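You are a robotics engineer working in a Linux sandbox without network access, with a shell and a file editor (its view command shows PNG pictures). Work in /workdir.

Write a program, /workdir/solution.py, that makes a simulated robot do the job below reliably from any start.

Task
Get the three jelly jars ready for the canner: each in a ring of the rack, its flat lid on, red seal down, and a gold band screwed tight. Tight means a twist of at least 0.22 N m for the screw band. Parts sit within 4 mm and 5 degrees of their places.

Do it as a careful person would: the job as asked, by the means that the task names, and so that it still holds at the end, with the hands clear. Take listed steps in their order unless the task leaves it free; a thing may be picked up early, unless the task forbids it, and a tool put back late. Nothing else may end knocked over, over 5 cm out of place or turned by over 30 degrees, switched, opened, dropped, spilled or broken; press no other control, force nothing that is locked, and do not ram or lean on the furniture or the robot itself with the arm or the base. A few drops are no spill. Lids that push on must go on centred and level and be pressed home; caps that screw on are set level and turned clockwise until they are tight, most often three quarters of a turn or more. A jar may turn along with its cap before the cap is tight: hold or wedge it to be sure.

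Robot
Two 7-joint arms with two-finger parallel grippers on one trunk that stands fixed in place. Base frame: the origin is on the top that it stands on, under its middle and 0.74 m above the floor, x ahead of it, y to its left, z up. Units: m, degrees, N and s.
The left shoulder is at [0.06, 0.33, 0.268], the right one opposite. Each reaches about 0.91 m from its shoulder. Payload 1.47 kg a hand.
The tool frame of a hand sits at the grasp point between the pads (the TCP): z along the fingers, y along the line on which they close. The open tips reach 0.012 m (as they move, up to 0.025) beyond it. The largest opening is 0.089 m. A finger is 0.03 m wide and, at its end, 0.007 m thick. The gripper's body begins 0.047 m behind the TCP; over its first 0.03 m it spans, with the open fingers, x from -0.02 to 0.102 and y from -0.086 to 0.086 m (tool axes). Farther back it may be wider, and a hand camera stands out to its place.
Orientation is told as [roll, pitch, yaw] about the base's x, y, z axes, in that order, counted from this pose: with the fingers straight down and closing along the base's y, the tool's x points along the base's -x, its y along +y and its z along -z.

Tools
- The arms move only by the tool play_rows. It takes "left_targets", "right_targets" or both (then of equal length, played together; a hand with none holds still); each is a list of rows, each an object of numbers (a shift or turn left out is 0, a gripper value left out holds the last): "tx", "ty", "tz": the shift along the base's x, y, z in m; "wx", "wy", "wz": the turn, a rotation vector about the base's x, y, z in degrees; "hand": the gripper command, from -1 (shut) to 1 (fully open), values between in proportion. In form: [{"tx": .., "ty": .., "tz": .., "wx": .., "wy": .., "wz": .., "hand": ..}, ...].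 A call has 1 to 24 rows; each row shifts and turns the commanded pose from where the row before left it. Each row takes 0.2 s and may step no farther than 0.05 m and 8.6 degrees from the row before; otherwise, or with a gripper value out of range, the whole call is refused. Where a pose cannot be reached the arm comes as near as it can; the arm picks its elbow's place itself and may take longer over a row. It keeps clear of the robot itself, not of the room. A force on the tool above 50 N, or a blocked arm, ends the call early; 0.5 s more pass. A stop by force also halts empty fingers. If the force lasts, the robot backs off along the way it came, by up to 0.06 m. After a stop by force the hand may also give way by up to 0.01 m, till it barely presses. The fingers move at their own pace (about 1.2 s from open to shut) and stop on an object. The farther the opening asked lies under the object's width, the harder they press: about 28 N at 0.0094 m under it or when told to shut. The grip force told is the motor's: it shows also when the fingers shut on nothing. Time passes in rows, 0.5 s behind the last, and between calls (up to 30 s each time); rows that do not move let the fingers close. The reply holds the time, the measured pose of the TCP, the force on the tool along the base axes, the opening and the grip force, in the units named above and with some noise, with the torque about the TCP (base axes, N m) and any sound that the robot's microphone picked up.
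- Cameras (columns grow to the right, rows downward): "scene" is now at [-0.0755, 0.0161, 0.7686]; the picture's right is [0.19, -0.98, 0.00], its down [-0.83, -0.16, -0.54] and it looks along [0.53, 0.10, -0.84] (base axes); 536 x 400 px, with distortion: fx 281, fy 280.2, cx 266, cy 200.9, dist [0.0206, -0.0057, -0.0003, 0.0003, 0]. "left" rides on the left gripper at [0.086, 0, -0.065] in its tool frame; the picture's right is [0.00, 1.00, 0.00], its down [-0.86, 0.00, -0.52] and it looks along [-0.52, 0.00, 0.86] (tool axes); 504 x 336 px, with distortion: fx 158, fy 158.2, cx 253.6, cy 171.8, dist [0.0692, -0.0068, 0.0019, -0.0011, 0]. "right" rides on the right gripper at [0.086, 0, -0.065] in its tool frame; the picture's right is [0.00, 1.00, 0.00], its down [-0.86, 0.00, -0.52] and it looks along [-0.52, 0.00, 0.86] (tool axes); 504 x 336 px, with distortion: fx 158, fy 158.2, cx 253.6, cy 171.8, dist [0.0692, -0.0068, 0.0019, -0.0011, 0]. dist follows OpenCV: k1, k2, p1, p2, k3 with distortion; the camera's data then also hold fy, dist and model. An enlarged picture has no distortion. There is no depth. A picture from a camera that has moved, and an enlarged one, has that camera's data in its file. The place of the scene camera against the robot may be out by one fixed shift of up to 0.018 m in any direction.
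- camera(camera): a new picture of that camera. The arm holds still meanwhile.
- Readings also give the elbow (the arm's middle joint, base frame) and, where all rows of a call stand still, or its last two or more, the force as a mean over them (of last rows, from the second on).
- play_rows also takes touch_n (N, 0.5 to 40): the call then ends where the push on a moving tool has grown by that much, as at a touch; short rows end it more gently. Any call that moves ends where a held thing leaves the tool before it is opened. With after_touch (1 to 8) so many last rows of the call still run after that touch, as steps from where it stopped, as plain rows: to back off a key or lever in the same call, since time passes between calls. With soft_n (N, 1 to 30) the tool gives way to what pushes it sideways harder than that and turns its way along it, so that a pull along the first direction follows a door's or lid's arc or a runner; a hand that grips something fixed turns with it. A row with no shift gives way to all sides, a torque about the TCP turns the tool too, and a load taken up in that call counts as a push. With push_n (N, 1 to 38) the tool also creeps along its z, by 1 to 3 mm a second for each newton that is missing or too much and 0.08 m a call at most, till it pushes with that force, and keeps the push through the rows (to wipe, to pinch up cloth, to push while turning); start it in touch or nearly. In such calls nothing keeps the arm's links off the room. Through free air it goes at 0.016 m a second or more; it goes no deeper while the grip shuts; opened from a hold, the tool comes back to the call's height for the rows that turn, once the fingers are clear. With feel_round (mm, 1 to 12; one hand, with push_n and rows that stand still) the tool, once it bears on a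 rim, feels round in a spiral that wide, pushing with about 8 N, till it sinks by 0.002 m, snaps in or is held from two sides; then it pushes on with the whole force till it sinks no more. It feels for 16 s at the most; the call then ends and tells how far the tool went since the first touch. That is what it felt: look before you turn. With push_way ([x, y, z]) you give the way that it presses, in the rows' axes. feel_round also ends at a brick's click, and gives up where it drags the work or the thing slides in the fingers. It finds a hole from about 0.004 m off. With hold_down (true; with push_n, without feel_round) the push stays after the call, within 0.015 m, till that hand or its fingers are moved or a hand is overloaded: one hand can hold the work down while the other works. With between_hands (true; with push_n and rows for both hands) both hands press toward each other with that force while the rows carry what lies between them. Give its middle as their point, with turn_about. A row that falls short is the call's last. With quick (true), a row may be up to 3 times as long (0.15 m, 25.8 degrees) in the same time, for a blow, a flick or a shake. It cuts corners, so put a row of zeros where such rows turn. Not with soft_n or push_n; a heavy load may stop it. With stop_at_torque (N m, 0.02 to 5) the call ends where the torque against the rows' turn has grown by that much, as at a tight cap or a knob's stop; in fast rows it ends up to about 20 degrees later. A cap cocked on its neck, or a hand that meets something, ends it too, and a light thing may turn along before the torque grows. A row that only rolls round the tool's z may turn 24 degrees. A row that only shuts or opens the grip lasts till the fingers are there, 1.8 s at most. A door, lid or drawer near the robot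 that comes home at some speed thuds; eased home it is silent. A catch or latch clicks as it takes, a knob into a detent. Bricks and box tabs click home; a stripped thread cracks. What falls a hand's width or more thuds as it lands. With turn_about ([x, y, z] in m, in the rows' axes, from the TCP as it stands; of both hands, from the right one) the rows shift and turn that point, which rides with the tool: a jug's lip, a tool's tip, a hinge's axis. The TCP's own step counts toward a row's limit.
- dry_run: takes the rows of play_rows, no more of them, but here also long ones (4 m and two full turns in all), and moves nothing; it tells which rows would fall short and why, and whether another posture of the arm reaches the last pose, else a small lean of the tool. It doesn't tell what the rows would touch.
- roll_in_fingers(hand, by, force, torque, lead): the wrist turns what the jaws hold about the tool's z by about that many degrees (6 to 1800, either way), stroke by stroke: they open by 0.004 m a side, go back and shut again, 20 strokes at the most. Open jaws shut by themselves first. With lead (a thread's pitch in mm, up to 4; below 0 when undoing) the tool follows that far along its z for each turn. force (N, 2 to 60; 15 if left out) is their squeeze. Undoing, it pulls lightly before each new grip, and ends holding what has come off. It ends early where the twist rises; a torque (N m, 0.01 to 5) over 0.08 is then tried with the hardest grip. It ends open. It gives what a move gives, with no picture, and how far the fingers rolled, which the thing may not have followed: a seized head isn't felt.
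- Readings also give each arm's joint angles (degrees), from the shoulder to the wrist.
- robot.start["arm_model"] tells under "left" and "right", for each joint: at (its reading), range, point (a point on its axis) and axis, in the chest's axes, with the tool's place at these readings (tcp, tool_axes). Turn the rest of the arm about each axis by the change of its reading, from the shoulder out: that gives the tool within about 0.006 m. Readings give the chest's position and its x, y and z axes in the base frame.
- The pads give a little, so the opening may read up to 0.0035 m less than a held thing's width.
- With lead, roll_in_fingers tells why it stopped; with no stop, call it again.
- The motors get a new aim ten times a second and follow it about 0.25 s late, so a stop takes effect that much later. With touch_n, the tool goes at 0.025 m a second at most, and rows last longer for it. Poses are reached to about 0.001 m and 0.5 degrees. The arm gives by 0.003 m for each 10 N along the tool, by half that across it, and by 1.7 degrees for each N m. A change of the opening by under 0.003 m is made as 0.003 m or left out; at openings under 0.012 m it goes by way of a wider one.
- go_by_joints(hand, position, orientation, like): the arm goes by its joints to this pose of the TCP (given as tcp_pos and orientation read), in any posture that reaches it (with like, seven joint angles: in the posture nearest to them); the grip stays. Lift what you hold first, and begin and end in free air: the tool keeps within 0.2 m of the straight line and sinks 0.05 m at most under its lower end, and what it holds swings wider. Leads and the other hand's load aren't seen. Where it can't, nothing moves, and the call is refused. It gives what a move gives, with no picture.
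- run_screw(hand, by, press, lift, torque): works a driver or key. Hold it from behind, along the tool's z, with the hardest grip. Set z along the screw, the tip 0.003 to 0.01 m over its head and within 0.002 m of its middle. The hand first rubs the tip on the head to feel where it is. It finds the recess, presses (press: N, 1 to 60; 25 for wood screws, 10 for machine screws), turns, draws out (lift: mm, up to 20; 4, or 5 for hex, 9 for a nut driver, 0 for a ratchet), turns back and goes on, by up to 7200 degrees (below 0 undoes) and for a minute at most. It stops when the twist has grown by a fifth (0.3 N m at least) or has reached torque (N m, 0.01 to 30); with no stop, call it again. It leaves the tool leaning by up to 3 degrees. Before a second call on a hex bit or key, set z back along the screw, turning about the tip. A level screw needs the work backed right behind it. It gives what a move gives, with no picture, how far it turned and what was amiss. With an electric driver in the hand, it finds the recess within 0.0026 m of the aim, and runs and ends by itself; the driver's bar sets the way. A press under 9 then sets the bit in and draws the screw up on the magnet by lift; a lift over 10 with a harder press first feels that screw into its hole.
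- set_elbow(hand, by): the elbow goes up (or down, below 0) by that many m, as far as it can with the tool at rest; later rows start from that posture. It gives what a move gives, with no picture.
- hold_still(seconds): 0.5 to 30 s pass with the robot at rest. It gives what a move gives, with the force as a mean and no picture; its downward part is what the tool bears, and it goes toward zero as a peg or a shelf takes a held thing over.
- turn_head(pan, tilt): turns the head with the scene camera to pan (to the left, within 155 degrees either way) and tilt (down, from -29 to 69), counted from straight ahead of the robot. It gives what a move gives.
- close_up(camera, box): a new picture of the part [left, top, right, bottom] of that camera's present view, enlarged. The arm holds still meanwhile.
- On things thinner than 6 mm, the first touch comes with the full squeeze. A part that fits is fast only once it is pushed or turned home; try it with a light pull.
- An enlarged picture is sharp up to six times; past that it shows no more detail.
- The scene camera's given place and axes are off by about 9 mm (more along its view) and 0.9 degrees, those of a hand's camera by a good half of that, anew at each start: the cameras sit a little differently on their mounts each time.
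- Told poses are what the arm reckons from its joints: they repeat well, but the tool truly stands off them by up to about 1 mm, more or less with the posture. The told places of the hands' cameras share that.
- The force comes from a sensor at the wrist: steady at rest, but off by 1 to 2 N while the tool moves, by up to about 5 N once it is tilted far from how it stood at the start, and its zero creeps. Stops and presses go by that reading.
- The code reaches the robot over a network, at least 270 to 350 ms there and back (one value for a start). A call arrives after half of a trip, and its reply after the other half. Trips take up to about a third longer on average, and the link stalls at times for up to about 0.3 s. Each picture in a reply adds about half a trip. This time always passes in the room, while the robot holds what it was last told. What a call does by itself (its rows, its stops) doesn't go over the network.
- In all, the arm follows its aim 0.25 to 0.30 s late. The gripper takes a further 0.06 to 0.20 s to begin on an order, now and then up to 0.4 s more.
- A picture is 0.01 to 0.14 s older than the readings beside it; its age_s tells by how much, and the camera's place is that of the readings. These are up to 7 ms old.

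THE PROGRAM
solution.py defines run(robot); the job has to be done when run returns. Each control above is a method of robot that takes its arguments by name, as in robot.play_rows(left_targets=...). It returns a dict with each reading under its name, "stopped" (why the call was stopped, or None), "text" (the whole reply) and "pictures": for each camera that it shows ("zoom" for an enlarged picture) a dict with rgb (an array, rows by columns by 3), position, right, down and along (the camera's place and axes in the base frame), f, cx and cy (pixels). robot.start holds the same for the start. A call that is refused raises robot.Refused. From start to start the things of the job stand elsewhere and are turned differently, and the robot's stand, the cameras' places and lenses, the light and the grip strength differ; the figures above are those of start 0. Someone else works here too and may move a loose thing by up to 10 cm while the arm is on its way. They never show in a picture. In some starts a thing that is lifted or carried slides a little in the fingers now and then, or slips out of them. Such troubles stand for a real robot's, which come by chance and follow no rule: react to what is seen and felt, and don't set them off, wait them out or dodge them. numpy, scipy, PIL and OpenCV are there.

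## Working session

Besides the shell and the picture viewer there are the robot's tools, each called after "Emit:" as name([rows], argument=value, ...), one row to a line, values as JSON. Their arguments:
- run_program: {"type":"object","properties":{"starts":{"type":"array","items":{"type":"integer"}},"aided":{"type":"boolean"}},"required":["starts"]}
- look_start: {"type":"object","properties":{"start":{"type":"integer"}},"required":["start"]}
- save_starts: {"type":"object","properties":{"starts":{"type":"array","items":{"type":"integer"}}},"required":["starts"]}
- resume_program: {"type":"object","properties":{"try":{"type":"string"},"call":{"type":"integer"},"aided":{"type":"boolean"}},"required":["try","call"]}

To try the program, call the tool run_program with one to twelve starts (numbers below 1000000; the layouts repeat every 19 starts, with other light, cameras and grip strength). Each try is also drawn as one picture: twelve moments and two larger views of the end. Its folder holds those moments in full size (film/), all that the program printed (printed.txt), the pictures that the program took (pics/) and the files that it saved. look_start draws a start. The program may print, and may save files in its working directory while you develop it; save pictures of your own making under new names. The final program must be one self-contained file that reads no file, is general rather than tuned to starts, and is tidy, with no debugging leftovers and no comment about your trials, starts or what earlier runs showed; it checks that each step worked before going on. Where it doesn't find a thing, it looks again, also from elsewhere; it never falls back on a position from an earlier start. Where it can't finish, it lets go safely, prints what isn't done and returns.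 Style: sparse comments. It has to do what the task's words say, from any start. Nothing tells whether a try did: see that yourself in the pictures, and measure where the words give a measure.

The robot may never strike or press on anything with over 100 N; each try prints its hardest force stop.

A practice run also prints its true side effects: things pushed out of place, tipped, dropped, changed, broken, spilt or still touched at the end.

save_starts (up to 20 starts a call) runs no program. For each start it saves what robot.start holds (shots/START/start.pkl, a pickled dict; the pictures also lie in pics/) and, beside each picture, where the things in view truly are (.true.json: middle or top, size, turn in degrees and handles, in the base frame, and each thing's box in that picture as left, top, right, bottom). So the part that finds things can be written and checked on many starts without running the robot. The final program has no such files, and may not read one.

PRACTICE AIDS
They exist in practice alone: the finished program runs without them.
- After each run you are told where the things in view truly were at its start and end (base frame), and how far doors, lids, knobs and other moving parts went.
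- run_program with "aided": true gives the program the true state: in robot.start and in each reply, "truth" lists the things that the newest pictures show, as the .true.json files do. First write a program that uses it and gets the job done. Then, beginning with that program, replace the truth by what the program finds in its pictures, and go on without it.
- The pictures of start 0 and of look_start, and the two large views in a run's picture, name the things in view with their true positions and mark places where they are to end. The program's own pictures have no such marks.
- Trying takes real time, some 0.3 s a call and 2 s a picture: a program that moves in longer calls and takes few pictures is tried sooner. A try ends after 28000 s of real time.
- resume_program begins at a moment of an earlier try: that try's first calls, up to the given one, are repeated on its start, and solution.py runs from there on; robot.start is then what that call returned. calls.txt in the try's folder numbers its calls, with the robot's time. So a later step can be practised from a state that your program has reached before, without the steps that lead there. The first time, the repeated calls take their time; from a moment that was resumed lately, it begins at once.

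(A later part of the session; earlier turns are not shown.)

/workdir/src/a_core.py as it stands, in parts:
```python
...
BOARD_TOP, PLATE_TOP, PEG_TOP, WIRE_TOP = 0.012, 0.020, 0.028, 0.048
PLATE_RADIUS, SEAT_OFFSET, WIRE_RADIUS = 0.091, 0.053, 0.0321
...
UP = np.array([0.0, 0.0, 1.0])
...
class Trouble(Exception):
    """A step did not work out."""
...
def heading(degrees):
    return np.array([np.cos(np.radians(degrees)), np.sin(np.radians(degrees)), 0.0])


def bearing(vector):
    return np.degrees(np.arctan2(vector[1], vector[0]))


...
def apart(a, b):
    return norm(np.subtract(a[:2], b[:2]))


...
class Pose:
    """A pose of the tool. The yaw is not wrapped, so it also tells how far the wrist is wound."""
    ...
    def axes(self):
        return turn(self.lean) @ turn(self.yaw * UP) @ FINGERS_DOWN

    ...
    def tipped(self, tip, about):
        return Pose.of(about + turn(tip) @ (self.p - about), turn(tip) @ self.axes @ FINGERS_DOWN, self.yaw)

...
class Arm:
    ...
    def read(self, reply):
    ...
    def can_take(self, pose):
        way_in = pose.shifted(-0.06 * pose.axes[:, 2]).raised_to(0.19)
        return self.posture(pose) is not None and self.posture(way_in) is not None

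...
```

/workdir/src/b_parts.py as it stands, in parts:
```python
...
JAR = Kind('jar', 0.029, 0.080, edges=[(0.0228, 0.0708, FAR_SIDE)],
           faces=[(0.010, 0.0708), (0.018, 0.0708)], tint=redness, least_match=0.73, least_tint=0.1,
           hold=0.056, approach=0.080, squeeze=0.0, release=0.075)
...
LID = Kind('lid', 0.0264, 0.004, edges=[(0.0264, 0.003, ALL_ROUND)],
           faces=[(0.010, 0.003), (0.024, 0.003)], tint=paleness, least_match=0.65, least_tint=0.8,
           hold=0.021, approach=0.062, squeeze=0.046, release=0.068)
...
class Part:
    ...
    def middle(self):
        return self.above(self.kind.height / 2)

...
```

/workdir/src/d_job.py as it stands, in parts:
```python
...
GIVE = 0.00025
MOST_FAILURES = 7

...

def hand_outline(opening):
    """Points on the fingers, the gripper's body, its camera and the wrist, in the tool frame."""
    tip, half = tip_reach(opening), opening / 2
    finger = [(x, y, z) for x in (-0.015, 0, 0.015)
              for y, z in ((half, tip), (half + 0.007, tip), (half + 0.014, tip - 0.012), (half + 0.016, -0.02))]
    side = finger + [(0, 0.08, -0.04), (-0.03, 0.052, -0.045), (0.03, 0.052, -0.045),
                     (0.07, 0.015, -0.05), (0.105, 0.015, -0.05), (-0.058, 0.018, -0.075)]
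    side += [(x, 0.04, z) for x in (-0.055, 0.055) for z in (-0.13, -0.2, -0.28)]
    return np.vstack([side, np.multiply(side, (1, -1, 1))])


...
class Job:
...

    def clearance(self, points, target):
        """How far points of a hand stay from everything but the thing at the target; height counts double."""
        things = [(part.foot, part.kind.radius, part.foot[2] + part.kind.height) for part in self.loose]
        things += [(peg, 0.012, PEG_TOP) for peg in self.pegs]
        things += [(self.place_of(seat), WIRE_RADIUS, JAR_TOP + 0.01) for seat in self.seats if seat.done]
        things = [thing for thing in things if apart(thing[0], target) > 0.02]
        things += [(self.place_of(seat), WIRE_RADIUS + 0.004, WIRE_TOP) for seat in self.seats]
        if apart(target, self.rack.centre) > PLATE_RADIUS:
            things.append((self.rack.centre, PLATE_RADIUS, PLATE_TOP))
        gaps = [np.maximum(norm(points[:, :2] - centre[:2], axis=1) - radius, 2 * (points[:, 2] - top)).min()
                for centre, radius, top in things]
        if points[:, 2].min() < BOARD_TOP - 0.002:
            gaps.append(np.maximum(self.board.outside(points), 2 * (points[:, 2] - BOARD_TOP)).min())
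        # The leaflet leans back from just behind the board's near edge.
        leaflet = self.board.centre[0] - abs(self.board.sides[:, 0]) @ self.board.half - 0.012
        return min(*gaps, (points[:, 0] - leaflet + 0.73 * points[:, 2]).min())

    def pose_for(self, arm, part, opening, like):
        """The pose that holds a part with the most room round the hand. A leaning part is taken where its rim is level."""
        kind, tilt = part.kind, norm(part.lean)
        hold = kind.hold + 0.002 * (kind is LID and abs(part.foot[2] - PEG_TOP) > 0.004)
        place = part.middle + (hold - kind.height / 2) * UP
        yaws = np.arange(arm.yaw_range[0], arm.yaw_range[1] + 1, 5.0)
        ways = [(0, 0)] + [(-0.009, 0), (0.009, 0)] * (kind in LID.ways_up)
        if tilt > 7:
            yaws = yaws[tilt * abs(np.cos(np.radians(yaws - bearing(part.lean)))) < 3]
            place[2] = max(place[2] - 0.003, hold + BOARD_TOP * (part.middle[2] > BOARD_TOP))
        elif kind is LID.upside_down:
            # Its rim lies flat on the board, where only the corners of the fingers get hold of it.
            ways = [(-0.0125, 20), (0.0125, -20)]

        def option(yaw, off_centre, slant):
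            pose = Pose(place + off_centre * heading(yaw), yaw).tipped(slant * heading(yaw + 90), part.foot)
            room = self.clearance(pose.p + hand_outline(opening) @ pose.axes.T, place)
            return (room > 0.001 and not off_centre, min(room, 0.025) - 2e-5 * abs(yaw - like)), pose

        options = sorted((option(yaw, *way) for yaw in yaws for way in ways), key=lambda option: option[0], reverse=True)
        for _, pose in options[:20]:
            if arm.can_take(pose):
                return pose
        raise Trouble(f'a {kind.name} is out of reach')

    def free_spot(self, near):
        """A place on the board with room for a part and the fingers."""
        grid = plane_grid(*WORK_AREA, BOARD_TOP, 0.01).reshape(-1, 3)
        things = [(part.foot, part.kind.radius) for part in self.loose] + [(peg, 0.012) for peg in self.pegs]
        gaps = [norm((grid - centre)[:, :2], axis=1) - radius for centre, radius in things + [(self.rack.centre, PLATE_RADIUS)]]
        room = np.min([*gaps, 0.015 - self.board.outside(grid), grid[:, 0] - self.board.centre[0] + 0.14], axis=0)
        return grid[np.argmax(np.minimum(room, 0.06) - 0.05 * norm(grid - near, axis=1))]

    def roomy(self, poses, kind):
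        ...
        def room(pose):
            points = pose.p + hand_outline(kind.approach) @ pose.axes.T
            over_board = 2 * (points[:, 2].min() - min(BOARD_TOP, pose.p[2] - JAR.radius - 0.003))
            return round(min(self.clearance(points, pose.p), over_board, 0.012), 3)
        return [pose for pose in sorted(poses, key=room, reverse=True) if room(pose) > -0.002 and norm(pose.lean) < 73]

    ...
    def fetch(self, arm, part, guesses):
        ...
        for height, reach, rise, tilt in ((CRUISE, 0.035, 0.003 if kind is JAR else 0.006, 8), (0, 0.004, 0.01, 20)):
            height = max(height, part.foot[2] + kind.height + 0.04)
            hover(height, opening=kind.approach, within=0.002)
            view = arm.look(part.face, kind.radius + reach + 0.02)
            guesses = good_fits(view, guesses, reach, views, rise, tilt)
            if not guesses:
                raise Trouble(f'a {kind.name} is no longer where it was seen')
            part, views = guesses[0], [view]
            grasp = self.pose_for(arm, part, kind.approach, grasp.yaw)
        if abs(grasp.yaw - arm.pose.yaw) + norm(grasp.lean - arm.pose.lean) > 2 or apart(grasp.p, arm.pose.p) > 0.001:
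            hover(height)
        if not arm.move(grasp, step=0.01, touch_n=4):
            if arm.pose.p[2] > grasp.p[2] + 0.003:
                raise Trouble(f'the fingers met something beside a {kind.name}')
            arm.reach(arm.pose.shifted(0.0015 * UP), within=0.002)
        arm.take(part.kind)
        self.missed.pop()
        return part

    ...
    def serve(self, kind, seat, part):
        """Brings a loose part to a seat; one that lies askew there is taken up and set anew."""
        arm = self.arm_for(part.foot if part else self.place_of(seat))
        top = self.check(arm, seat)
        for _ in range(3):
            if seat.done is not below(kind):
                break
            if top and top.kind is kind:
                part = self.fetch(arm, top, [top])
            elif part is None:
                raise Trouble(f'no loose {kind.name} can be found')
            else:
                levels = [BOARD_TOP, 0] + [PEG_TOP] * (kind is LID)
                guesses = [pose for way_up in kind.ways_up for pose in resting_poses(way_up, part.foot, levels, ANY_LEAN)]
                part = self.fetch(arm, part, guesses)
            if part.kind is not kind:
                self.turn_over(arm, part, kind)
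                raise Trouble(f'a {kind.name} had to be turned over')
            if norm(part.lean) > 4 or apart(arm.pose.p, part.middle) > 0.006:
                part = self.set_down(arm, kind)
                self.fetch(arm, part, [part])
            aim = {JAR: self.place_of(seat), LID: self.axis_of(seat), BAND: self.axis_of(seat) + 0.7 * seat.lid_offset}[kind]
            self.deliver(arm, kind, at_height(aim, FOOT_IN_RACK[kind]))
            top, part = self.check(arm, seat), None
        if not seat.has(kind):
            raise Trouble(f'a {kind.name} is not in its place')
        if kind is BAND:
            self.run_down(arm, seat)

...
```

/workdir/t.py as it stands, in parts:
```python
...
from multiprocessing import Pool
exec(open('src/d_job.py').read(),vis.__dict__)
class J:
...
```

```bash
cd /workdir; python3 - <<'E'
def sub(path, *pairs):
    s=open(path).read()
    for a,b in pairs:
        assert s.count(a)==1,(path,a,s.count(a))
        s=s.replace(a,b)
    open(path,'w').write(s)
s=open('src/d_job.py').read()
a=s.index('    def pose_for'); b=s.index('    def free_spot')
sub('src/d_job.py',(s[a:b],'''    def pose_for(self, arm, part, opening, like):
        """The pose that holds a part with the most room round the hand. A leaning part is taken where its rim is level."""
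        kind, tilt = part.kind, norm(part.lean)
        place = part.middle + (kind.hold - kind.height / 2) * UP
        yaws = np.arange(arm.yaw_range[0], arm.yaw_range[1] + 1, 5.0)
        ways = [(0, 0), (0.011, 0), (-0.011, 0)] if kind in LID.ways_up else [(0, 0)]
        if tilt > 7:
            yaws = yaws[tilt * abs(np.cos(np.radians(yaws - bearing(part.lean)))) < 3]
            place[2] = max(place[2] - 0.003, kind.hold + BOARD_TOP * (part.middle[2] > BOARD_TOP))
        elif kind in LID.ways_up:
            # The rim of an upturned lid lies so low that only the corners of the fingers get hold of it.
            corner = (0.014, 0.0165, 0.012)[self.retries % 3]
            ways = [(corner, -20), (-corner, 20)] + ways * (kind is LID)

        def option(yaw, off_centre, slant):
            pose = Pose(place + off_centre * heading(yaw), yaw).tipped(slant * heading(yaw + 90), part.foot)
            room = self.clearance(pose, opening)
            return (room > 0.001 and not off_centre, min(room, 0.025) - 2e-5 * abs(yaw - like)), pose

        options = sorted((option(yaw, *way) for yaw in yaws for way in ways), key=lambda option: option[0], reverse=True)
        for _, pose in options[:20]:
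            if arm.can_take(pose):
                return pose
        raise Trouble(f'a {kind.name} is out of reach')

'''),
('''    def clearance(self, points, target):
        """How far points of a hand stay from everything but the thing at the target; height counts double."""
''','''    def clearance(self, pose, opening):
        """How far a hand stays from everything but the thing between its fingers; height counts double."""
        points = hand_outline(pose, opening)
'''),
("if apart(thing[0], target) > 0.02]","if apart(thing[0], pose.p) > 0.02]"),
("if apart(target, self.rack.centre) > PLATE_RADIUS:","if apart(pose.p, self.rack.centre) > PLATE_RADIUS + 0.01:"),
('''def hand_outline(opening):
    """Points on the fingers, the gripper's body, its camera and the wrist, in the tool frame."""''','''def hand_outline(pose, opening):
    """Points on the fingers, the gripper's body, its camera and the wrist."""'''),
("    return np.vstack([side, np.multiply(side, (1, -1, 1))])","    return pose.p + np.vstack([side, np.multiply(side, (1, -1, 1))]) @ pose.axes.T"),
('''            points = pose.p + hand_outline(kind.approach) @ pose.axes.T
            over_board = 2 * (points[:, 2].min() - min(BOARD_TOP, pose.p[2] - JAR.radius - 0.003))
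            return round(min(self.clearance(points, pose.p), over_board, 0.012), 3)
''','''            over_board = hand_outline(pose, kind.approach)[:, 2].min() - min(BOARD_TOP, pose.p[2] - JAR.radius - 0.003)
            return round(min(self.clearance(pose, kind.approach), 2 * over_board, 0.012), 3)
'''),
('''            grasp = self.pose_for(arm, part, kind.approach, grasp.yaw)
''','''            grasp = self.pose_for(arm, part, kind.approach, grasp.yaw)
            if kind is LID and self.clearance(grasp, kind.approach) < -0.004:
                raise Trouble('there is no room for the hand round a lid')
'''),
("levels = [BOARD_TOP, 0] + [PEG_TOP] * (kind is LID)","levels = [BOARD_TOP, 0] + [PLATE_TOP, PEG_TOP] * (kind is LID)"),
("MOST_FAILURES = 7","MOST_FAILURES = 9"))
E
sed -n '/def clearance/,/def pose_for/p' src/d_job.py
```

```text
    def clearance(self, pose, opening):
        """How far a hand stays from everything but the thing between its fingers; height counts double."""
        points = hand_outline(pose, opening)
        things = [(part.foot, part.kind.radius, part.foot[2] + part.kind.height) for part in self.loose]
        things += [(peg, 0.012, PEG_TOP) for peg in self.pegs]
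        things += [(self.place_of(seat), WIRE_RADIUS, JAR_TOP + 0.01) for seat in self.seats if seat.done]
        things = [thing for thing in things if apart(thing[0], pose.p) > 0.02]
        things += [(self.place_of(seat), WIRE_RADIUS + 0.004, WIRE_TOP) for seat in self.seats]
        if apart(pose.p, self.rack.centre) > PLATE_RADIUS + 0.01:
            things.append((self.rack.centre, PLATE_RADIUS, PLATE_TOP))
        gaps = [np.maximum(norm(points[:, :2] - centre[:2], axis=1) - radius, 2 * (points[:, 2] - top)).min()
                for centre, radius, top in things]
        if points[:, 2].min() < BOARD_TOP - 0.002:
            gaps.append(np.maximum(self.board.outside(points), 2 * (points[:, 2] - BOARD_TOP)).min())
        # The leaflet leans back from just behind the board's near edge.
        leaflet = self.board.centre[0] - abs(self.board.sides[:, 0]) @ self.board.half - 0.012
        return min(*gaps, (points[:, 0] - leaflet + 0.73 * points[:, 2]).min())

    def pose_for(self, arm, part, opening, like):
```

```bash
cd /workdir; python3 - <<'E'
def sub(path, *pairs):
    s=open(path).read()
    for a,b in pairs:
        assert s.count(a)==1,(path,a,s.count(a))
        s=s.replace(a,b)
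    open(path,'w').write(s)
sub('src/d_job.py',
('''    def clearance(self, pose, opening):
        """How far a hand stays from everything but the thing between its fingers; height counts double."""''','''    def clearance(self, pose, opening, target):
        """How far a hand stays from everything but the thing at the target; height counts double."""'''),
("if apart(thing[0], pose.p) > 0.02]","if apart(thing[0], target) > 0.02]"),
("if apart(pose.p, self.rack.centre) > PLATE_RADIUS + 0.01:","if apart(target, self.rack.centre) > PLATE_RADIUS:"),
("self.clearance(pose, opening)\n","self.clearance(pose, opening, place)\n"),
("self.clearance(pose, kind.approach), 2","self.clearance(pose, kind.approach, pose.p), 2"),
("self.clearance(grasp, kind.approach) <","self.clearance(grasp, kind.approach, part.foot) <"))
E
echo "STOP_AT = LID; DROP = ('lid',); SHARE = (0.0, 0.6); LEAN = (0, 12); SEED = 2" > src/y_stop.py; ./build.sh a_core.py b_parts.py b_rack.py b_toppled.py d_job.py y_stop.py z_dbg.py z_stop.py z_drop2.py
```

```text
(no output)
```

Emit:
run_program(starts=[44,45,46,47,48,49], aided=true)

```text
start 44: the program ran to its end; ended at 616 s after 315 calls; force stops 0; side effects: none; picture: runs/041_start44/film.png
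truly, at the start (base frame, m): jelly jar middle [0.36, -0.135, 0.052], turned 78.0 degrees; flat lid middle [0.485, 0.175, 0.03], turned 90.0 degrees; jelly jar middle [0.368, -0.259, 0.052], turned 130.0 degrees; flat lid middle [0.485, 0.243, 0.03], turned 90.0 degrees; jelly jar middle [0.485, -0.167, 0.052], turned -136.0 degrees; flat lid middle [0.485, 0.311, 0.03], turned 90.0 degrees; screw band middle [0.385, 0.175, 0.02], turned 90.0 degrees; screw band middle [0.385, 0.243, 0.02], turned 90.0 degrees; screw band middle [0.526, 0.4, 0.008], turned -47.0 degrees; canning rack middle [0.4, 0.025, 0.03], turned 90.0 degrees; parts board middle [0.43, 0.025, 0.014], turned 90.0 degrees; leaflet middle [0.158, 0.006, 0.133], turned 91.0 degrees
truly, at the end (base frame, m): jelly jar middle [0.428, 0.069, 0.06], turned 76.0 degrees; flat lid middle [0.427, 0.069, 0.1], turned 178.0 degrees; jelly jar middle [0.427, -0.023, 0.06], turned 49.0 degrees; flat lid middle [0.427, -0.023, 0.1], turned -36.0 degrees; jelly jar middle [0.347, 0.023, 0.06], turned -80.0 degrees; flat lid middle [0.347, 0.023, 0.1], turned 159.0 degrees; screw band middle [0.385, 0.175, 0.02], turned 90.0 degrees; screw band middle [0.385, 0.243, 0.02], turned 90.0 degrees; screw band middle [0.526, 0.4, 0.008], turned -47.0 degrees; canning rack middle [0.4, 0.025, 0.03], turned 90.0 degrees; parts board middle [0.43, 0.025, 0.014], turned 90.0 degrees; leaflet middle [0.158, 0.006, 0.133], turned 91.0 degrees
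Setback: the right arm was stopped: stopped in row 7 (right hand): the held thing left the tool; the commanded pose is now the measured one.
Setback: a jar is no longer where it was seen.
drop lid ([0.468, 0.108, 0.018], 12) 150
drop lid ([0.421, 0.278, 0.02], 18) 200
drop lid ([0.527, 0.116, 0.014], 0) 288

start 45: the program ran to its end; ended at 908 s after 454 calls; force stops 0; side effects: canning leaflet is still touched; picture: runs/041_start45/film.png
truly, at the start (base frame, m): jelly jar middle [0.335, -0.133, 0.052], turned 151.0 degrees; flat lid middle [0.485, 0.175, 0.03], turned 90.0 degrees; jelly jar middle [0.393, -0.228, 0.052], turned -178.0 degrees; flat lid middle [0.485, 0.243, 0.03], turned 90.0 degrees; jelly jar middle [0.491, -0.155, 0.052], turned -108.0 degrees; flat lid middle [0.485, 0.311, 0.03], turned 90.0 degrees; screw band middle [0.577, 0.096, 0.02], turned -21.0 degrees; screw band middle [0.306, 0.302, 0.02], turned -157.0 degrees; screw band middle [0.486, 0.409, 0.008], turned -18.0 degrees; canning rack middle [0.4, 0.025, 0.03], turned 90.0 degrees; leaflet middle [0.17, 0.025, 0.133], turned 90.0 degrees; parts board middle [0.43, 0.025, 0.014], turned 90.0 degrees
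truly, at the end (base frame, m): jelly jar middle [0.427, 0.073, 0.06], turned 151.0 degrees; flat lid middle [0.502, -0.042, 0.014], turned 127.0 degrees; jelly jar middle [0.427, -0.022, 0.06], turned 102.0 degrees; flat lid middle [0.427, -0.022, 0.1], turned 103.0 degrees; jelly jar middle [0.347, 0.026, 0.06], turned -51.0 degrees; flat lid middle [0.347, 0.026, 0.1], turned -129.0 degrees; screw band middle [0.577, 0.096, 0.02], turned -21.0 degrees; screw band middle [0.306, 0.302, 0.02], turned -157.0 degrees; screw band middle [0.486, 0.409, 0.008], turned -18.0 degrees; leaflet middle [0.168, 0.025, 0.133], turned 90.0 degrees; canning rack middle [0.4, 0.025, 0.03], turned 90.0 degrees; parts board middle [0.43, 0.025, 0.014], turned 90.0 degrees; yellow t-shirt middle [-0.074, -0.136, 0.035], its own corners (two of the hem, then the upper outer ends) [[-0.098, -0.076, 0.001], [-0.051, -0.127, 0.001], [-0.085, -0.242, 0.001], [-0.113, -0.161, 0.001]], the middle of its top edge [-0.095, -0.152, 0.077], 17% lying open
Setback: the right arm was stopped: stopped in row 5 (right hand): the held thing left the tool; the commanded pose is now the measured one.
drop lid ([0.445, 0.202, 0.014], 180) 140
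Setback: the left arm was stopped: stopped in row 2 (left hand): the held thing left the tool; the commanded pose is now the measured one.
Setback: the fingers missed a lid.
drop lid ([0.447, 0.251, 0.015], 178) 233
Setback: a lid had to be turned over.
Setback: the left arm was stopped: stopped (left hand): the held thing left the tool; the commanded pose is now the measured one.
Setback: the fingers missed a lid.
Setback: the right arm was stopped: stopped in row 2 (right hand): the held thing left the tool; the commanded pose is now the measured one.
Setback: a lid is no longer where it was seen.
Setback: the fingers missed a lid.
Setback: a lid is no longer where it was seen.
GIVE UP

start 46: the program ran to its end; ended at 626 s after 326 calls; force stops 0; side effects: none; picture: runs/041_start46/film.png
truly, at the start (base frame, m): jelly jar middle [0.533, -0.08, 0.052], turned 92.0 degrees; flat lid middle [0.485, 0.175, 0.03], turned 90.0 degrees; jelly jar middle [0.392, -0.274, 0.052], turned 145.0 degrees; flat lid middle [0.485, 0.243, 0.03], turned 90.0 degrees; jelly jar middle [0.432, -0.118, 0.052], turned -5.0 degrees; flat lid middle [0.485, 0.311, 0.03], turned 90.0 degrees; screw band middle [0.385, 0.175, 0.02], turned 90.0 degrees; screw band middle [0.382, 0.406, 0.008], turned -137.0 degrees; screw band middle [0.303, 0.319, 0.02], turned -3.0 degrees; canning rack middle [0.4, 0.025, 0.03], turned 90.0 degrees; parts board middle [0.43, 0.025, 0.014], turned 90.0 degrees; leaflet middle [0.162, 0.028, 0.133], turned 90.0 degrees
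truly, at the end (base frame, m): jelly jar middle [0.428, 0.07, 0.06], turned 92.0 degrees; flat lid middle [0.427, -0.019, 0.1], turned -121.0 degrees; jelly jar middle [0.428, -0.02, 0.06], turned 65.0 degrees; flat lid middle [0.349, 0.025, 0.1], turned 164.0 degrees; jelly jar middle [0.348, 0.025, 0.06], turned -6.0 degrees; flat lid middle [0.428, 0.07, 0.1], turned 93.0 degrees; screw band middle [0.385, 0.175, 0.02], turned 90.0 degrees; screw band middle [0.382, 0.406, 0.008], turned -137.0 degrees; screw band middle [0.303, 0.319, 0.02], turned -3.0 degrees; canning rack middle [0.4, 0.025, 0.03], turned 90.0 degrees; parts board middle [0.43, 0.025, 0.014], turned 90.0 degrees; leaflet middle [0.162, 0.028, 0.133], turned 90.0 degrees
drop lid ([0.484, 0.118, 0.014], 180) 119
Setback: the left arm was stopped: stopped in row 3 (left hand): the held thing left the tool; the commanded pose is now the measured one.
Setback: a lid had to be turned over.
drop lid ([0.446, -0.083, 0.014], 0) 205
drop lid 300

start 47: the program ran to its end; ended at 648 s after 326 calls; force stops 0; side effects: none; picture: runs/041_start47/film.png
truly, at the start (base frame, m): jelly jar middle [0.301, -0.282, 0.052], turned 166.0 degrees; flat lid middle [0.485, 0.175, 0.03], turned 90.0 degrees; jelly jar middle [0.409, -0.284, 0.052], turned 76.0 degrees; flat lid middle [0.485, 0.243, 0.03], turned 90.0 degrees; jelly jar middle [0.514, -0.172, 0.052], turned -19.0 degrees; flat lid middle [0.485, 0.311, 0.03], turned 90.0 degrees; screw band middle [0.587, -0.073, 0.018], turned 109.0 degrees; screw band middle [0.363, 0.216, 0.02], turned -74.0 degrees; screw band middle [0.456, 0.397, 0.008], turned -90.0 degrees; canning rack middle [0.4, 0.025, 0.03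], turned 90.0 degrees; parts board middle [0.43, 0.025, 0.014], turned 90.0 degrees; leaflet middle [0.163, 0.007, 0.133], turned 92.0 degrees
truly, at the end (base frame, m): jelly jar middle [0.347, 0.027, 0.06], turned 167.0 degrees; flat lid middle [0.347, 0.027, 0.1], turned -146.0 degrees; jelly jar middle [0.427, -0.019, 0.06], turned 156.0 degrees; flat lid middle [0.427, -0.018, 0.1], turned 101.0 degrees; jelly jar middle [0.427, 0.072, 0.06], turned -19.0 degrees; flat lid middle [0.428, 0.071, 0.1], turned -28.0 degrees; screw band middle [0.587, -0.073, 0.018], turned 109.0 degrees; screw band middle [0.363, 0.216, 0.02], turned -74.0 degrees; screw band middle [0.456, 0.397, 0.008], turned -90.0 degrees; canning rack middle [0.4, 0.025, 0.03], turned 90.0 degrees; parts board middle [0.43, 0.025, 0.014], turned 90.0 degrees; leaflet middle [0.163, 0.007, 0.133], turned 92.0 degrees
drop lid ([0.544, 0.091, 0.014], 180) 119
Setback: a lid had to be turned over.
drop lid ([0.482, -0.121, 0.014], 0) 182
drop lid ([0.521, 0.263, 0.014], 180) 260
Setback: a lid had to be turned over.

start 48: the program ran to its end; ended at 550 s after 281 calls; force stops 0; side effects: none; picture: runs/041_start48/film.png
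truly, at the start (base frame, m): jelly jar middle [0.341, -0.125, 0.052], turned 142.0 degrees; flat lid middle [0.485, 0.175, 0.03], turned 90.0 degrees; jelly jar middle [0.366, -0.271, 0.052], turned -99.0 degrees; flat lid middle [0.485, 0.243, 0.03], turned 90.0 degrees; jelly jar middle [0.51, -0.137, 0.052], turned -144.0 degrees; flat lid middle [0.485, 0.311, 0.03], turned 90.0 degrees; screw band middle [0.347, 0.176, 0.02], turned 30.0 degrees; screw band middle [0.441, 0.386, 0.008], turned -86.0 degrees; screw band middle [0.35, 0.323, 0.02], turned -94.0 degrees; canning rack middle [0.4, 0.025, 0.03], turned 90.0 degrees; parts board middle [0.43, 0.025, 0.014], turned 90.0 degrees; leaflet middle [0.168, 0.013, 0.133], turned 90.0 degrees
truly, at the end (base frame, m): jelly jar middle [0.427, 0.071, 0.06], turned 142.0 degrees; flat lid middle [0.427, 0.072, 0.1], turned 115.0 degrees; jelly jar middle [0.427, -0.019, 0.06], turned -179.0 degrees; flat lid middle [0.427, -0.019, 0.1], turned -44.0 degrees; jelly jar middle [0.347, 0.026, 0.06], turned -144.0 degrees; flat lid middle [0.347, 0.026, 0.1], turned 96.0 degrees; screw band middle [0.347, 0.176, 0.02], turned 30.0 degrees; screw band middle [0.441, 0.386, 0.008], turned -86.0 degrees; screw band middle [0.35, 0.323, 0.02], turned -94.0 degrees; canning rack middle [0.4, 0.025, 0.03], turned 90.0 degrees; parts board middle [0.43, 0.025, 0.014], turned 90.0 degrees; leaflet middle [0.168, 0.013, 0.133], turned 90.0 degrees
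drop lid ([0.469, 0.119, 0.014], 0) 118
drop lid ([0.425, 0.185, 0.014], 0) 169
Setback: a lid is no longer where it was seen.
drop lid ([0.501, 0.111, 0.014], 0) 254

start 49: the program ran to its end; ended at 1250 s after 591 calls; force stops 0; side effects: none; picture: runs/041_start49/film.png
truly, at the start (base frame, m): jelly jar middle [0.293, -0.238, 0.052], turned 103.0 degrees; flat lid middle [0.485, 0.175, 0.03], turned 90.0 degrees; jelly jar middle [0.409, -0.27, 0.052], turned -161.0 degrees; flat lid middle [0.485, 0.243, 0.03], turned 90.0 degrees; jelly jar middle [0.342, -0.126, 0.052], turned 101.0 degrees; flat lid middle [0.485, 0.311, 0.03], turned 90.0 degrees; screw band middle [0.356, 0.16, 0.02], turned 88.0 degrees; screw band middle [0.293, 0.288, 0.02], turned -68.0 degrees; screw band middle [0.405, 0.323, 0.02], turned 144.0 degrees; canning rack middle [0.4, 0.025, 0.03], turned 90.0 degrees; parts board middle [0.43, 0.025, 0.014], turned 90.0 degrees; leaflet middle [0.17, 0.025, 0.133], turned 90.0 degrees
truly, at the end (base frame, m): jelly jar middle [0.346, 0.025, 0.06], turned 103.0 degrees; flat lid middle [0.346, 0.025, 0.1], turned -72.0 degrees; jelly jar middle [0.427, -0.019, 0.06], turned 119.0 degrees; flat lid middle [0.427, 0.072, 0.1], turned 88.0 degrees; jelly jar middle [0.426, 0.072, 0.06], turned 101.0 degrees; flat lid middle [0.427, -0.019, 0.1], turned 70.0 degrees; screw band middle [0.353, 0.156, 0.02], turned 89.0 degrees; screw band middle [0.293, 0.288, 0.02], turned -68.0 degrees; screw band middle [0.405, 0.323, 0.02], turned 144.0 degrees; canning rack middle [0.4, 0.025, 0.03], turned 90.0 degrees; parts board middle [0.43, 0.025, 0.014], turned 90.0 degrees; leaflet middle [0.17,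 0.025, 0.133], turned 90.0 degrees
Setback: the right arm was stopped: stopped in row 5 (right hand): the held thing left the tool; the commanded pose is now the measured one.
Setback: a jar is no longer where it was seen.
drop lid ([0.511, 0.204, 0.025], 156) 151
Setback: there is no room for the hand round a lid.
Setback: the fingers missed a lid.
Setback: the left arm was stopped: stopped in row 18 (left hand): the held thing left the tool; the commanded pose is now the measured one.
Setback: the fingers missed a lid.
Setback: the left arm was stopped: stopped (left hand): the held thing left the tool; the commanded pose is now the measured one.
drop lid ([0.395, 0.151, 0.023], 27) 327
Setback: the fingers missed a lid.
drop lid ([0.543, 0.115, 0.014], 0) 482
Setback: the left arm was stopped: stopped in row 16 (left hand): the held thing left the tool; the commanded pose is now the measured one.
Setback: the top of a jar cannot be made out.
```

```bash
cd /workdir; cat > cs.sh <<'E'
#!/bin/bash
# cs.sh run fromcall tocall [grep pattern] : compact trace
a=$(grep -n "^$2 " $1/trace.txt | head -1 | cut -d: -f1); b=$(grep -n "^$3 " $1/trace.txt | head -1 | cut -d: -f1); b=${b:-99999}
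sed -n "$a,${b}p" $1/trace.txt | grep "${4:-.}" | grep -v "# park\|fits \[\]\|# sits\|# check\|note_loose\|close_up" | sed 's/ q\[[^]]*\]//; s/play_rows //; s/<serve[^ ]* / /; s/, /,/g; s/ T\[[^]]*\]//; s/stopped in row/STOP/; s/the force on.*/force/; s/; the comm.*//' | cut -c1-${5:-165} | uniq
E
chmod +x cs.sh; ./cs.sh runs/041_start45 140 999 "TROUBLE\|take\|# fetch\|turn_over\|set_down \|STOP\|stopped\|STEP" | grep -v "# serve" | head -70
```

```text
   # deliver TROUBLE x
   # STEP at call 140 [('jar',False),('jar',False),('jar',False)]
156 grip<take<fetch {} t289.1 l [0.4377,0.1986,0.0393] [0.1,-19.7,-165.0] F[1.2,-0.3,4.6] w0.052 g16.0  
   # fetch left -> <lid^ [445.3,201.5,12.4] lean[-0.4,-1.0] m0.82>
157 move<reach<swing<turn_over {} t290.3 l [0.4367,0.1995,0.0799] [0.0,-20.1,-164.9] F[0.6,1.1,0.2] w0.0456 g0.1 STOP 2 (left hand): the held thing left the tool
   # turn_over TROUBLE the left arm was stopped: STOP 2 (left hand): the held thing left the tool
   # STEP at call 159 [('jar',False),('jar',False),('jar',False)]
177 move<fetch {'touch_n': 4} t329.3 l [0.4407,0.2003,0.0377] [-0.1,-19.6,-165.3] F[0.0,1.8,1.5] w0.0616 g0.2 STOP 5 (left hand): force
179 grip<take<fetch {} t332.3 l [0.4423,0.2005,0.0412] [0.0,-19.4,-165.3] F[0.6,2.0,6.3] w0.046 g1.9  
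   # fetch TROUBLE the fingers missed a lid
   # STEP at call 181 [('jar',False),('jar',False),('jar',False)]
198 grip<take<fetch {} t369.8 l [0.486,0.2448,0.0493] [-0.2,0.0,100.0] F[0.0,0.5,0.4] w0.0516 g16.9  
   # fetch left -> <lid [485.6,244.0,27.8] lean[0.1,0.0] m0.87>
202 move<lower<deliver {'touch_n': 2} t380.5 l [0.4272,-0.0222,0.1192] [-0.1,0.0,114.8] F[0.3,0.7,0.6] w0.0516 g16.2 STOP 8 (left hand): force
   # STEP at call 209 [('lid',False),('jar',False),('jar',False)]
226 grip<take<fetch {} t422.4 l [0.4857,0.3106,0.0501] [0.1,0.0,124.9] F[-1.4,0.6,3.1] w0.052 g16.6  
   # fetch left -> <lid [485.4,310.5,28.3] lean[-0.6,-0.2] m0.86>
   # deliver TROUBLE x
   # STEP at call 233 [('lid',False),('jar',False),('jar',False)]
248 grip<take<fetch {} t467.5 l [0.4424,0.2564,0.0391] [-0.1,-19.9,125.0] F[-0.6,0.0,3.2] w0.0516 g16.6  
   # fetch left -> <lid^ [446.9,250.0,12.8] lean[-2.4,0.1] m0.70>
249 move<reach<swing<turn_over {} t470.2 l [0.4425,0.2567,0.2794] [-0.1,-19.9,125.0] F[0.5,-0.3,0.1] w0.0516 g16.8  
250 go_by_joints swing<turn_over  t473.4 l [0.4394,0.0495,0.2839] [100.5,-27.8,155.1] F[0.9,5.0,-0.5] w0.0516 g16.0  
251 move<reach<turn_over {} t474.9 l [0.4395,0.0495,0.2842] [100.7,-28.2,155.0] F[1.1,4.9,-0.5] w0.0516 g16.5  
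252 move<reach<swing<turn_over {} t476.4 r [0.3803,-0.3994,0.2794] [0.3,-0.1,-90.1] F[0.3,-0.2,-0.2] w0.0748 g0.1  
253 go_by_joints swing<turn_over  t479.8 r [0.4458,-0.0899,0.2803] [-89.7,60.1,-179.7] F[0.1,0.1,-0.3] w0.0748 g0.0  
254 go_by_joints swing<close_in<turn_over  t481.1 r [0.445,-0.0491,0.28] [-89.7,60.1,-179.7] F[-0.2,0.2,-0.5] w0.0748 g0.1  
255 move<reach<close_in<turn_over {} t482.5 r [0.4452,-0.046,0.2799] [-90.7,60.0,179.4] F[-0.1,0.1,-0.3] w0.0676 g0.0  
256 move<reach<close_in<turn_over {} t484.0 r [0.4449,-0.0449,0.2801] [-89.7,60.1,-179.8] F[-0.2,0.0,0.0] w0.0676 g0.1  
257 move<close_in<turn_over {'touch_n': 4} t487.4 r [0.445,0.0096,0.2798] [-89.7,60.1,-179.7] F[0.0,0.1,-0.2] w0.0676 g0.0  
258 grip<take<turn_over {} t489.4 r [0.4452,0.0098,0.2797] [-89.5,59.6,-179.6] F[0.4,-1.9,0.0] w0.052 g16.3  
259 grip<back_off<turn_over {} t491.1 l [0.4392,0.0497,0.2841] [100.7,-28.2,155.1] F[1.1,4.8,-0.4] w0.0736 g0.1  
260 move<back_off<turn_over {} t493.1 l [0.4594,0.1055,0.2745] [100.7,-28.2,155.1] F[1.2,4.7,-0.5] w0.0736 g0.1  
261 go_by_joints swing<park<turn_over  t496.5 l [0.3802,0.4001,0.2605] [0.0,0.1,90.1] F[-0.1,0.4,0.1] w0.0736 g0.1  
262 go_by_joints swing<turn_over  t499.9 r [0.4448,-0.0744,0.28] [0.0,-0.2,-119.9] F[0.1,-0.1,0.1] w0.052 g15.8  
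265 move<lower<set_down<turn_over {'touch_n': 2} t509.7 r [0.4704,-0.1104,0.0655] [0.2,0.2,154.7] F[0.3,-0.2,0.3] w0.052 g16.4  
266 move<lower<set_down<turn_over {'touch_n': 2} t513.1 r [0.4709,-0.1098,0.0347] [0.1,0.2,154.7] F[0.3,-0.1,0.6] w0.0516 g16.1 STOP 12 (right hand): force
267 grip<let_go<set_down<turn_over {} t514.6 r [0.4709,-0.1097,0.0347] [0.2,0.2,154.7] F[0.6,0.3,0.2] w0.0676 g0.0  
268 move<reach<let_go<set_down {} t516.7 r [0.4703,-0.1101,0.16] [0.1,0.2,154.7] F[0.1,0.1,0.1] w0.0676 g0.0  
   # set_down right lid -> <lid [470.0,-110.0,12.0] lean[0.0,0.0] m0.00>
   # turn_over left lid -> None
   # STEP at call 268 [('lid',False),('jar',False),('jar',False)]
286 grip<take<fetch {} t553.0 r [0.4696,-0.1075,0.0346] [0.0,0.0,154.9] F[0.6,1.2,3.3] w0.0516 g16.0  
   # fetch right -> <lid [469.1,-108.7,11.9] lean[-0.0,0.5] m0.95>
291 move<lower<deliver {'touch_n': 2} t563.5 r [0.3451,0.0258,0.12] [0.2,0.1,175.0] F[0.2,0.2,0.4] w0.0516 g16.2 STOP 8 (right hand): force
   # STEP at call 298 [('lid',False),('jar',False),('lid',False)]
315 move<fetch {'touch_n': 4} t608.8 l [0.4387,0.201,0.0374] [0.1,-20.1,-174.7] F[0.2,1.1,0.8] w0.0616 g0.1 STOP 4 (left hand): force
317 grip<take<fetch {} t612.2 l [0.4388,0.2011,0.0394] [0.1,-20.0,-174.7] F[0.4,0.8,0.7] w0.0516 g16.7  
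   # fetch left -> <lid^ [444.5,201.8,11.4] lean[-0.0,1.2] m0.84>
318 move<reach<swing<turn_over {} t614.9 l [0.4386,0.201,0.2802] [0.1,-20.0,-174.7] F[0.3,0.8,0.1] w0.0516 g16.8  
319 go_by_joints swing<turn_over  t617.9 l [0.4388,0.05,0.2828] [100.0,-28.6,158.6] F[1.0,4.8,-0.4] w0.0444 g0.0 stopped (left hand): the held thing left the tool
   # turn_over TROUBLE the left arm was stopped: stopped (left hand): the held thing left the tool
   # STEP at call 321 [('lid',False),('jar',False),('lid',False)]
348 grip<take<fetch {} t683.3 r [0.4916,-0.0408,0.0408] [0.4,-20.2,149.8] F[-0.6,-0.5,2.1] w0.0448 g0.1 STOP 1 (right hand): the held thing left the tool
   # fetch TROUBLE the fingers missed a lid
   # STEP at call 350 [('lid',False),('jar',False),('lid',False)]
376 grip<take<fetch {} t743.4 r [0.4978,-0.0423,0.0385] [0.2,-19.9,145.0] F[-1.0,-0.2,5.6] w0.0512 g18.1  
   # fetch right -> <lid^ [499.0,-44.8,12.0] lean[0.3,0.4] m0.81>
377 move<reach<swing<turn_over {} t744.6 r [0.4959,-0.0426,0.0949] [0.3,-19.9,144.9] F[0.4,-0.1,-0.3] w0.046 g0.0 STOP 2 (right hand): the held thing left the tool
   # turn_over TROUBLE the right arm was stopped: STOP 2 (right hand): the held thing left the tool
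   # STEP at call 379 [('lid',False),('jar',False),('lid',False)]
   # fetch TROUBLE a lid is no longer where it was seen
   # STEP at call 402 [('lid',False),('jar',False),('lid',False)]
429 grip<take<fetch {} t856.1 r [0.494,-0.0391,0.0409] [-0.2,-20.0,150.2] F[0.2,-0.4,0.6] w0.046 g0.5 STOP 1 (right hand): the held thing left the tool
   # fetch TROUBLE the fingers missed a lid
   # STEP at call 431 [('lid',False),('jar',False),('lid',False)]
   # fetch TROUBLE a lid is no longer where it was seen
```

```bash
cd /workdir; ./cs.sh runs/041_start45 431 999 "fits\|pose_for\|hover\|swing<fetch\|back_off\|next_pair" 200 | tail -14; tail -3 runs/041_start45/trace.txt | cut -c1-250; grep "^44[0-9]\|^45[0-9]" runs/041_start45/trace.txt | grep -o "^[0-9]* \|q\[.*\]" | tr '\n' ' '; ls runs/041_start45/film | tail -3
```

```text
431 move<back_off<recover {} t860.1 r [0.5292,-0.0596,0.1527] [-0.2,-20.0,150.2] F[0.5,-0.2,-0.4] w0.074 g0.1  
   # next_pair lid -> [seat1 <lid [228.4,144.0,10.0] lean[-13.0,0.0] m0.67>]
   # fits [<jar [426.5,72.0,19.5] lean[0.0,-0.0] m0.94>]
   # fits [<jar [426.4,72.0,20.5] lean[0.0,0.0] m0.89>]
   # pose_for left -> <pose [230.3,155.3,27.9] yaw80 lean[0.0,0.0]>
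450 move<reach<swing<fetch {} t899.0 l [0.4266,0.0708,0.1898] [-0.2,-0.2,180.0] F[-0.1,0.4,0.4] w0.0744 g0.0  
451 go_by_joints swing<fetch  t901.7 l [0.2301,0.1557,0.19] [0.0,-0.1,79.7] F[0.0,0.4,0.4] w0.0744 g0.1  
452 move<reach<hover<fetch {'touch_n': 8} t904.4 l [0.2306,0.1554,0.1599] [0.0,0.3,80.4] F[-0.1,0.4,0.4] w0.0624 g0.1  
454 grip<back_off<recover {} t908.2 l [0.2307,0.1553,0.1602] [0.0,0.3,80.4] F[0.5,0.5,1.0] w0.0744 g0.1  
   # serve TROUBLE a lid is no longer where it was seen
454 play_rows grip<back_off<recover {} t908.2 l [0.2307, 0.1553, 0.1602] [0.0, 0.3, 80.4] F[0.5, 0.5, 1.0] T[-0.06, 0.02, 0.02] w0.0744 g0.1 q[56, -45, -11, 165, -9, 60, -47]  
   # recover -> None
440  q[51, -9, -11, 124, -2, 64, -18] 441  442  q[43, -43, -43, 137, -28, 78, -75] 443  q[58, -3, -13, 118, -1, 64, -15] 444  445  q[43, -43, -43, 137, -28, 78, -76] 446  q[50, -13, -8, 137, -2, 56, 43] 447  448  q[47, 1, -11, 127, 0, 52, 35] 449  450  q[46, -1, -11, 125, 0, 57, 36] 451  q[57, -47, -10, 161, -8, 66, -47] 452  q[56, -45, -11, 165, -9, 60, -47] 453  454  q[56, -45, -11, 165, -9, 60, -47] 09_699s.png
10_784s.png
11_908s.png
```

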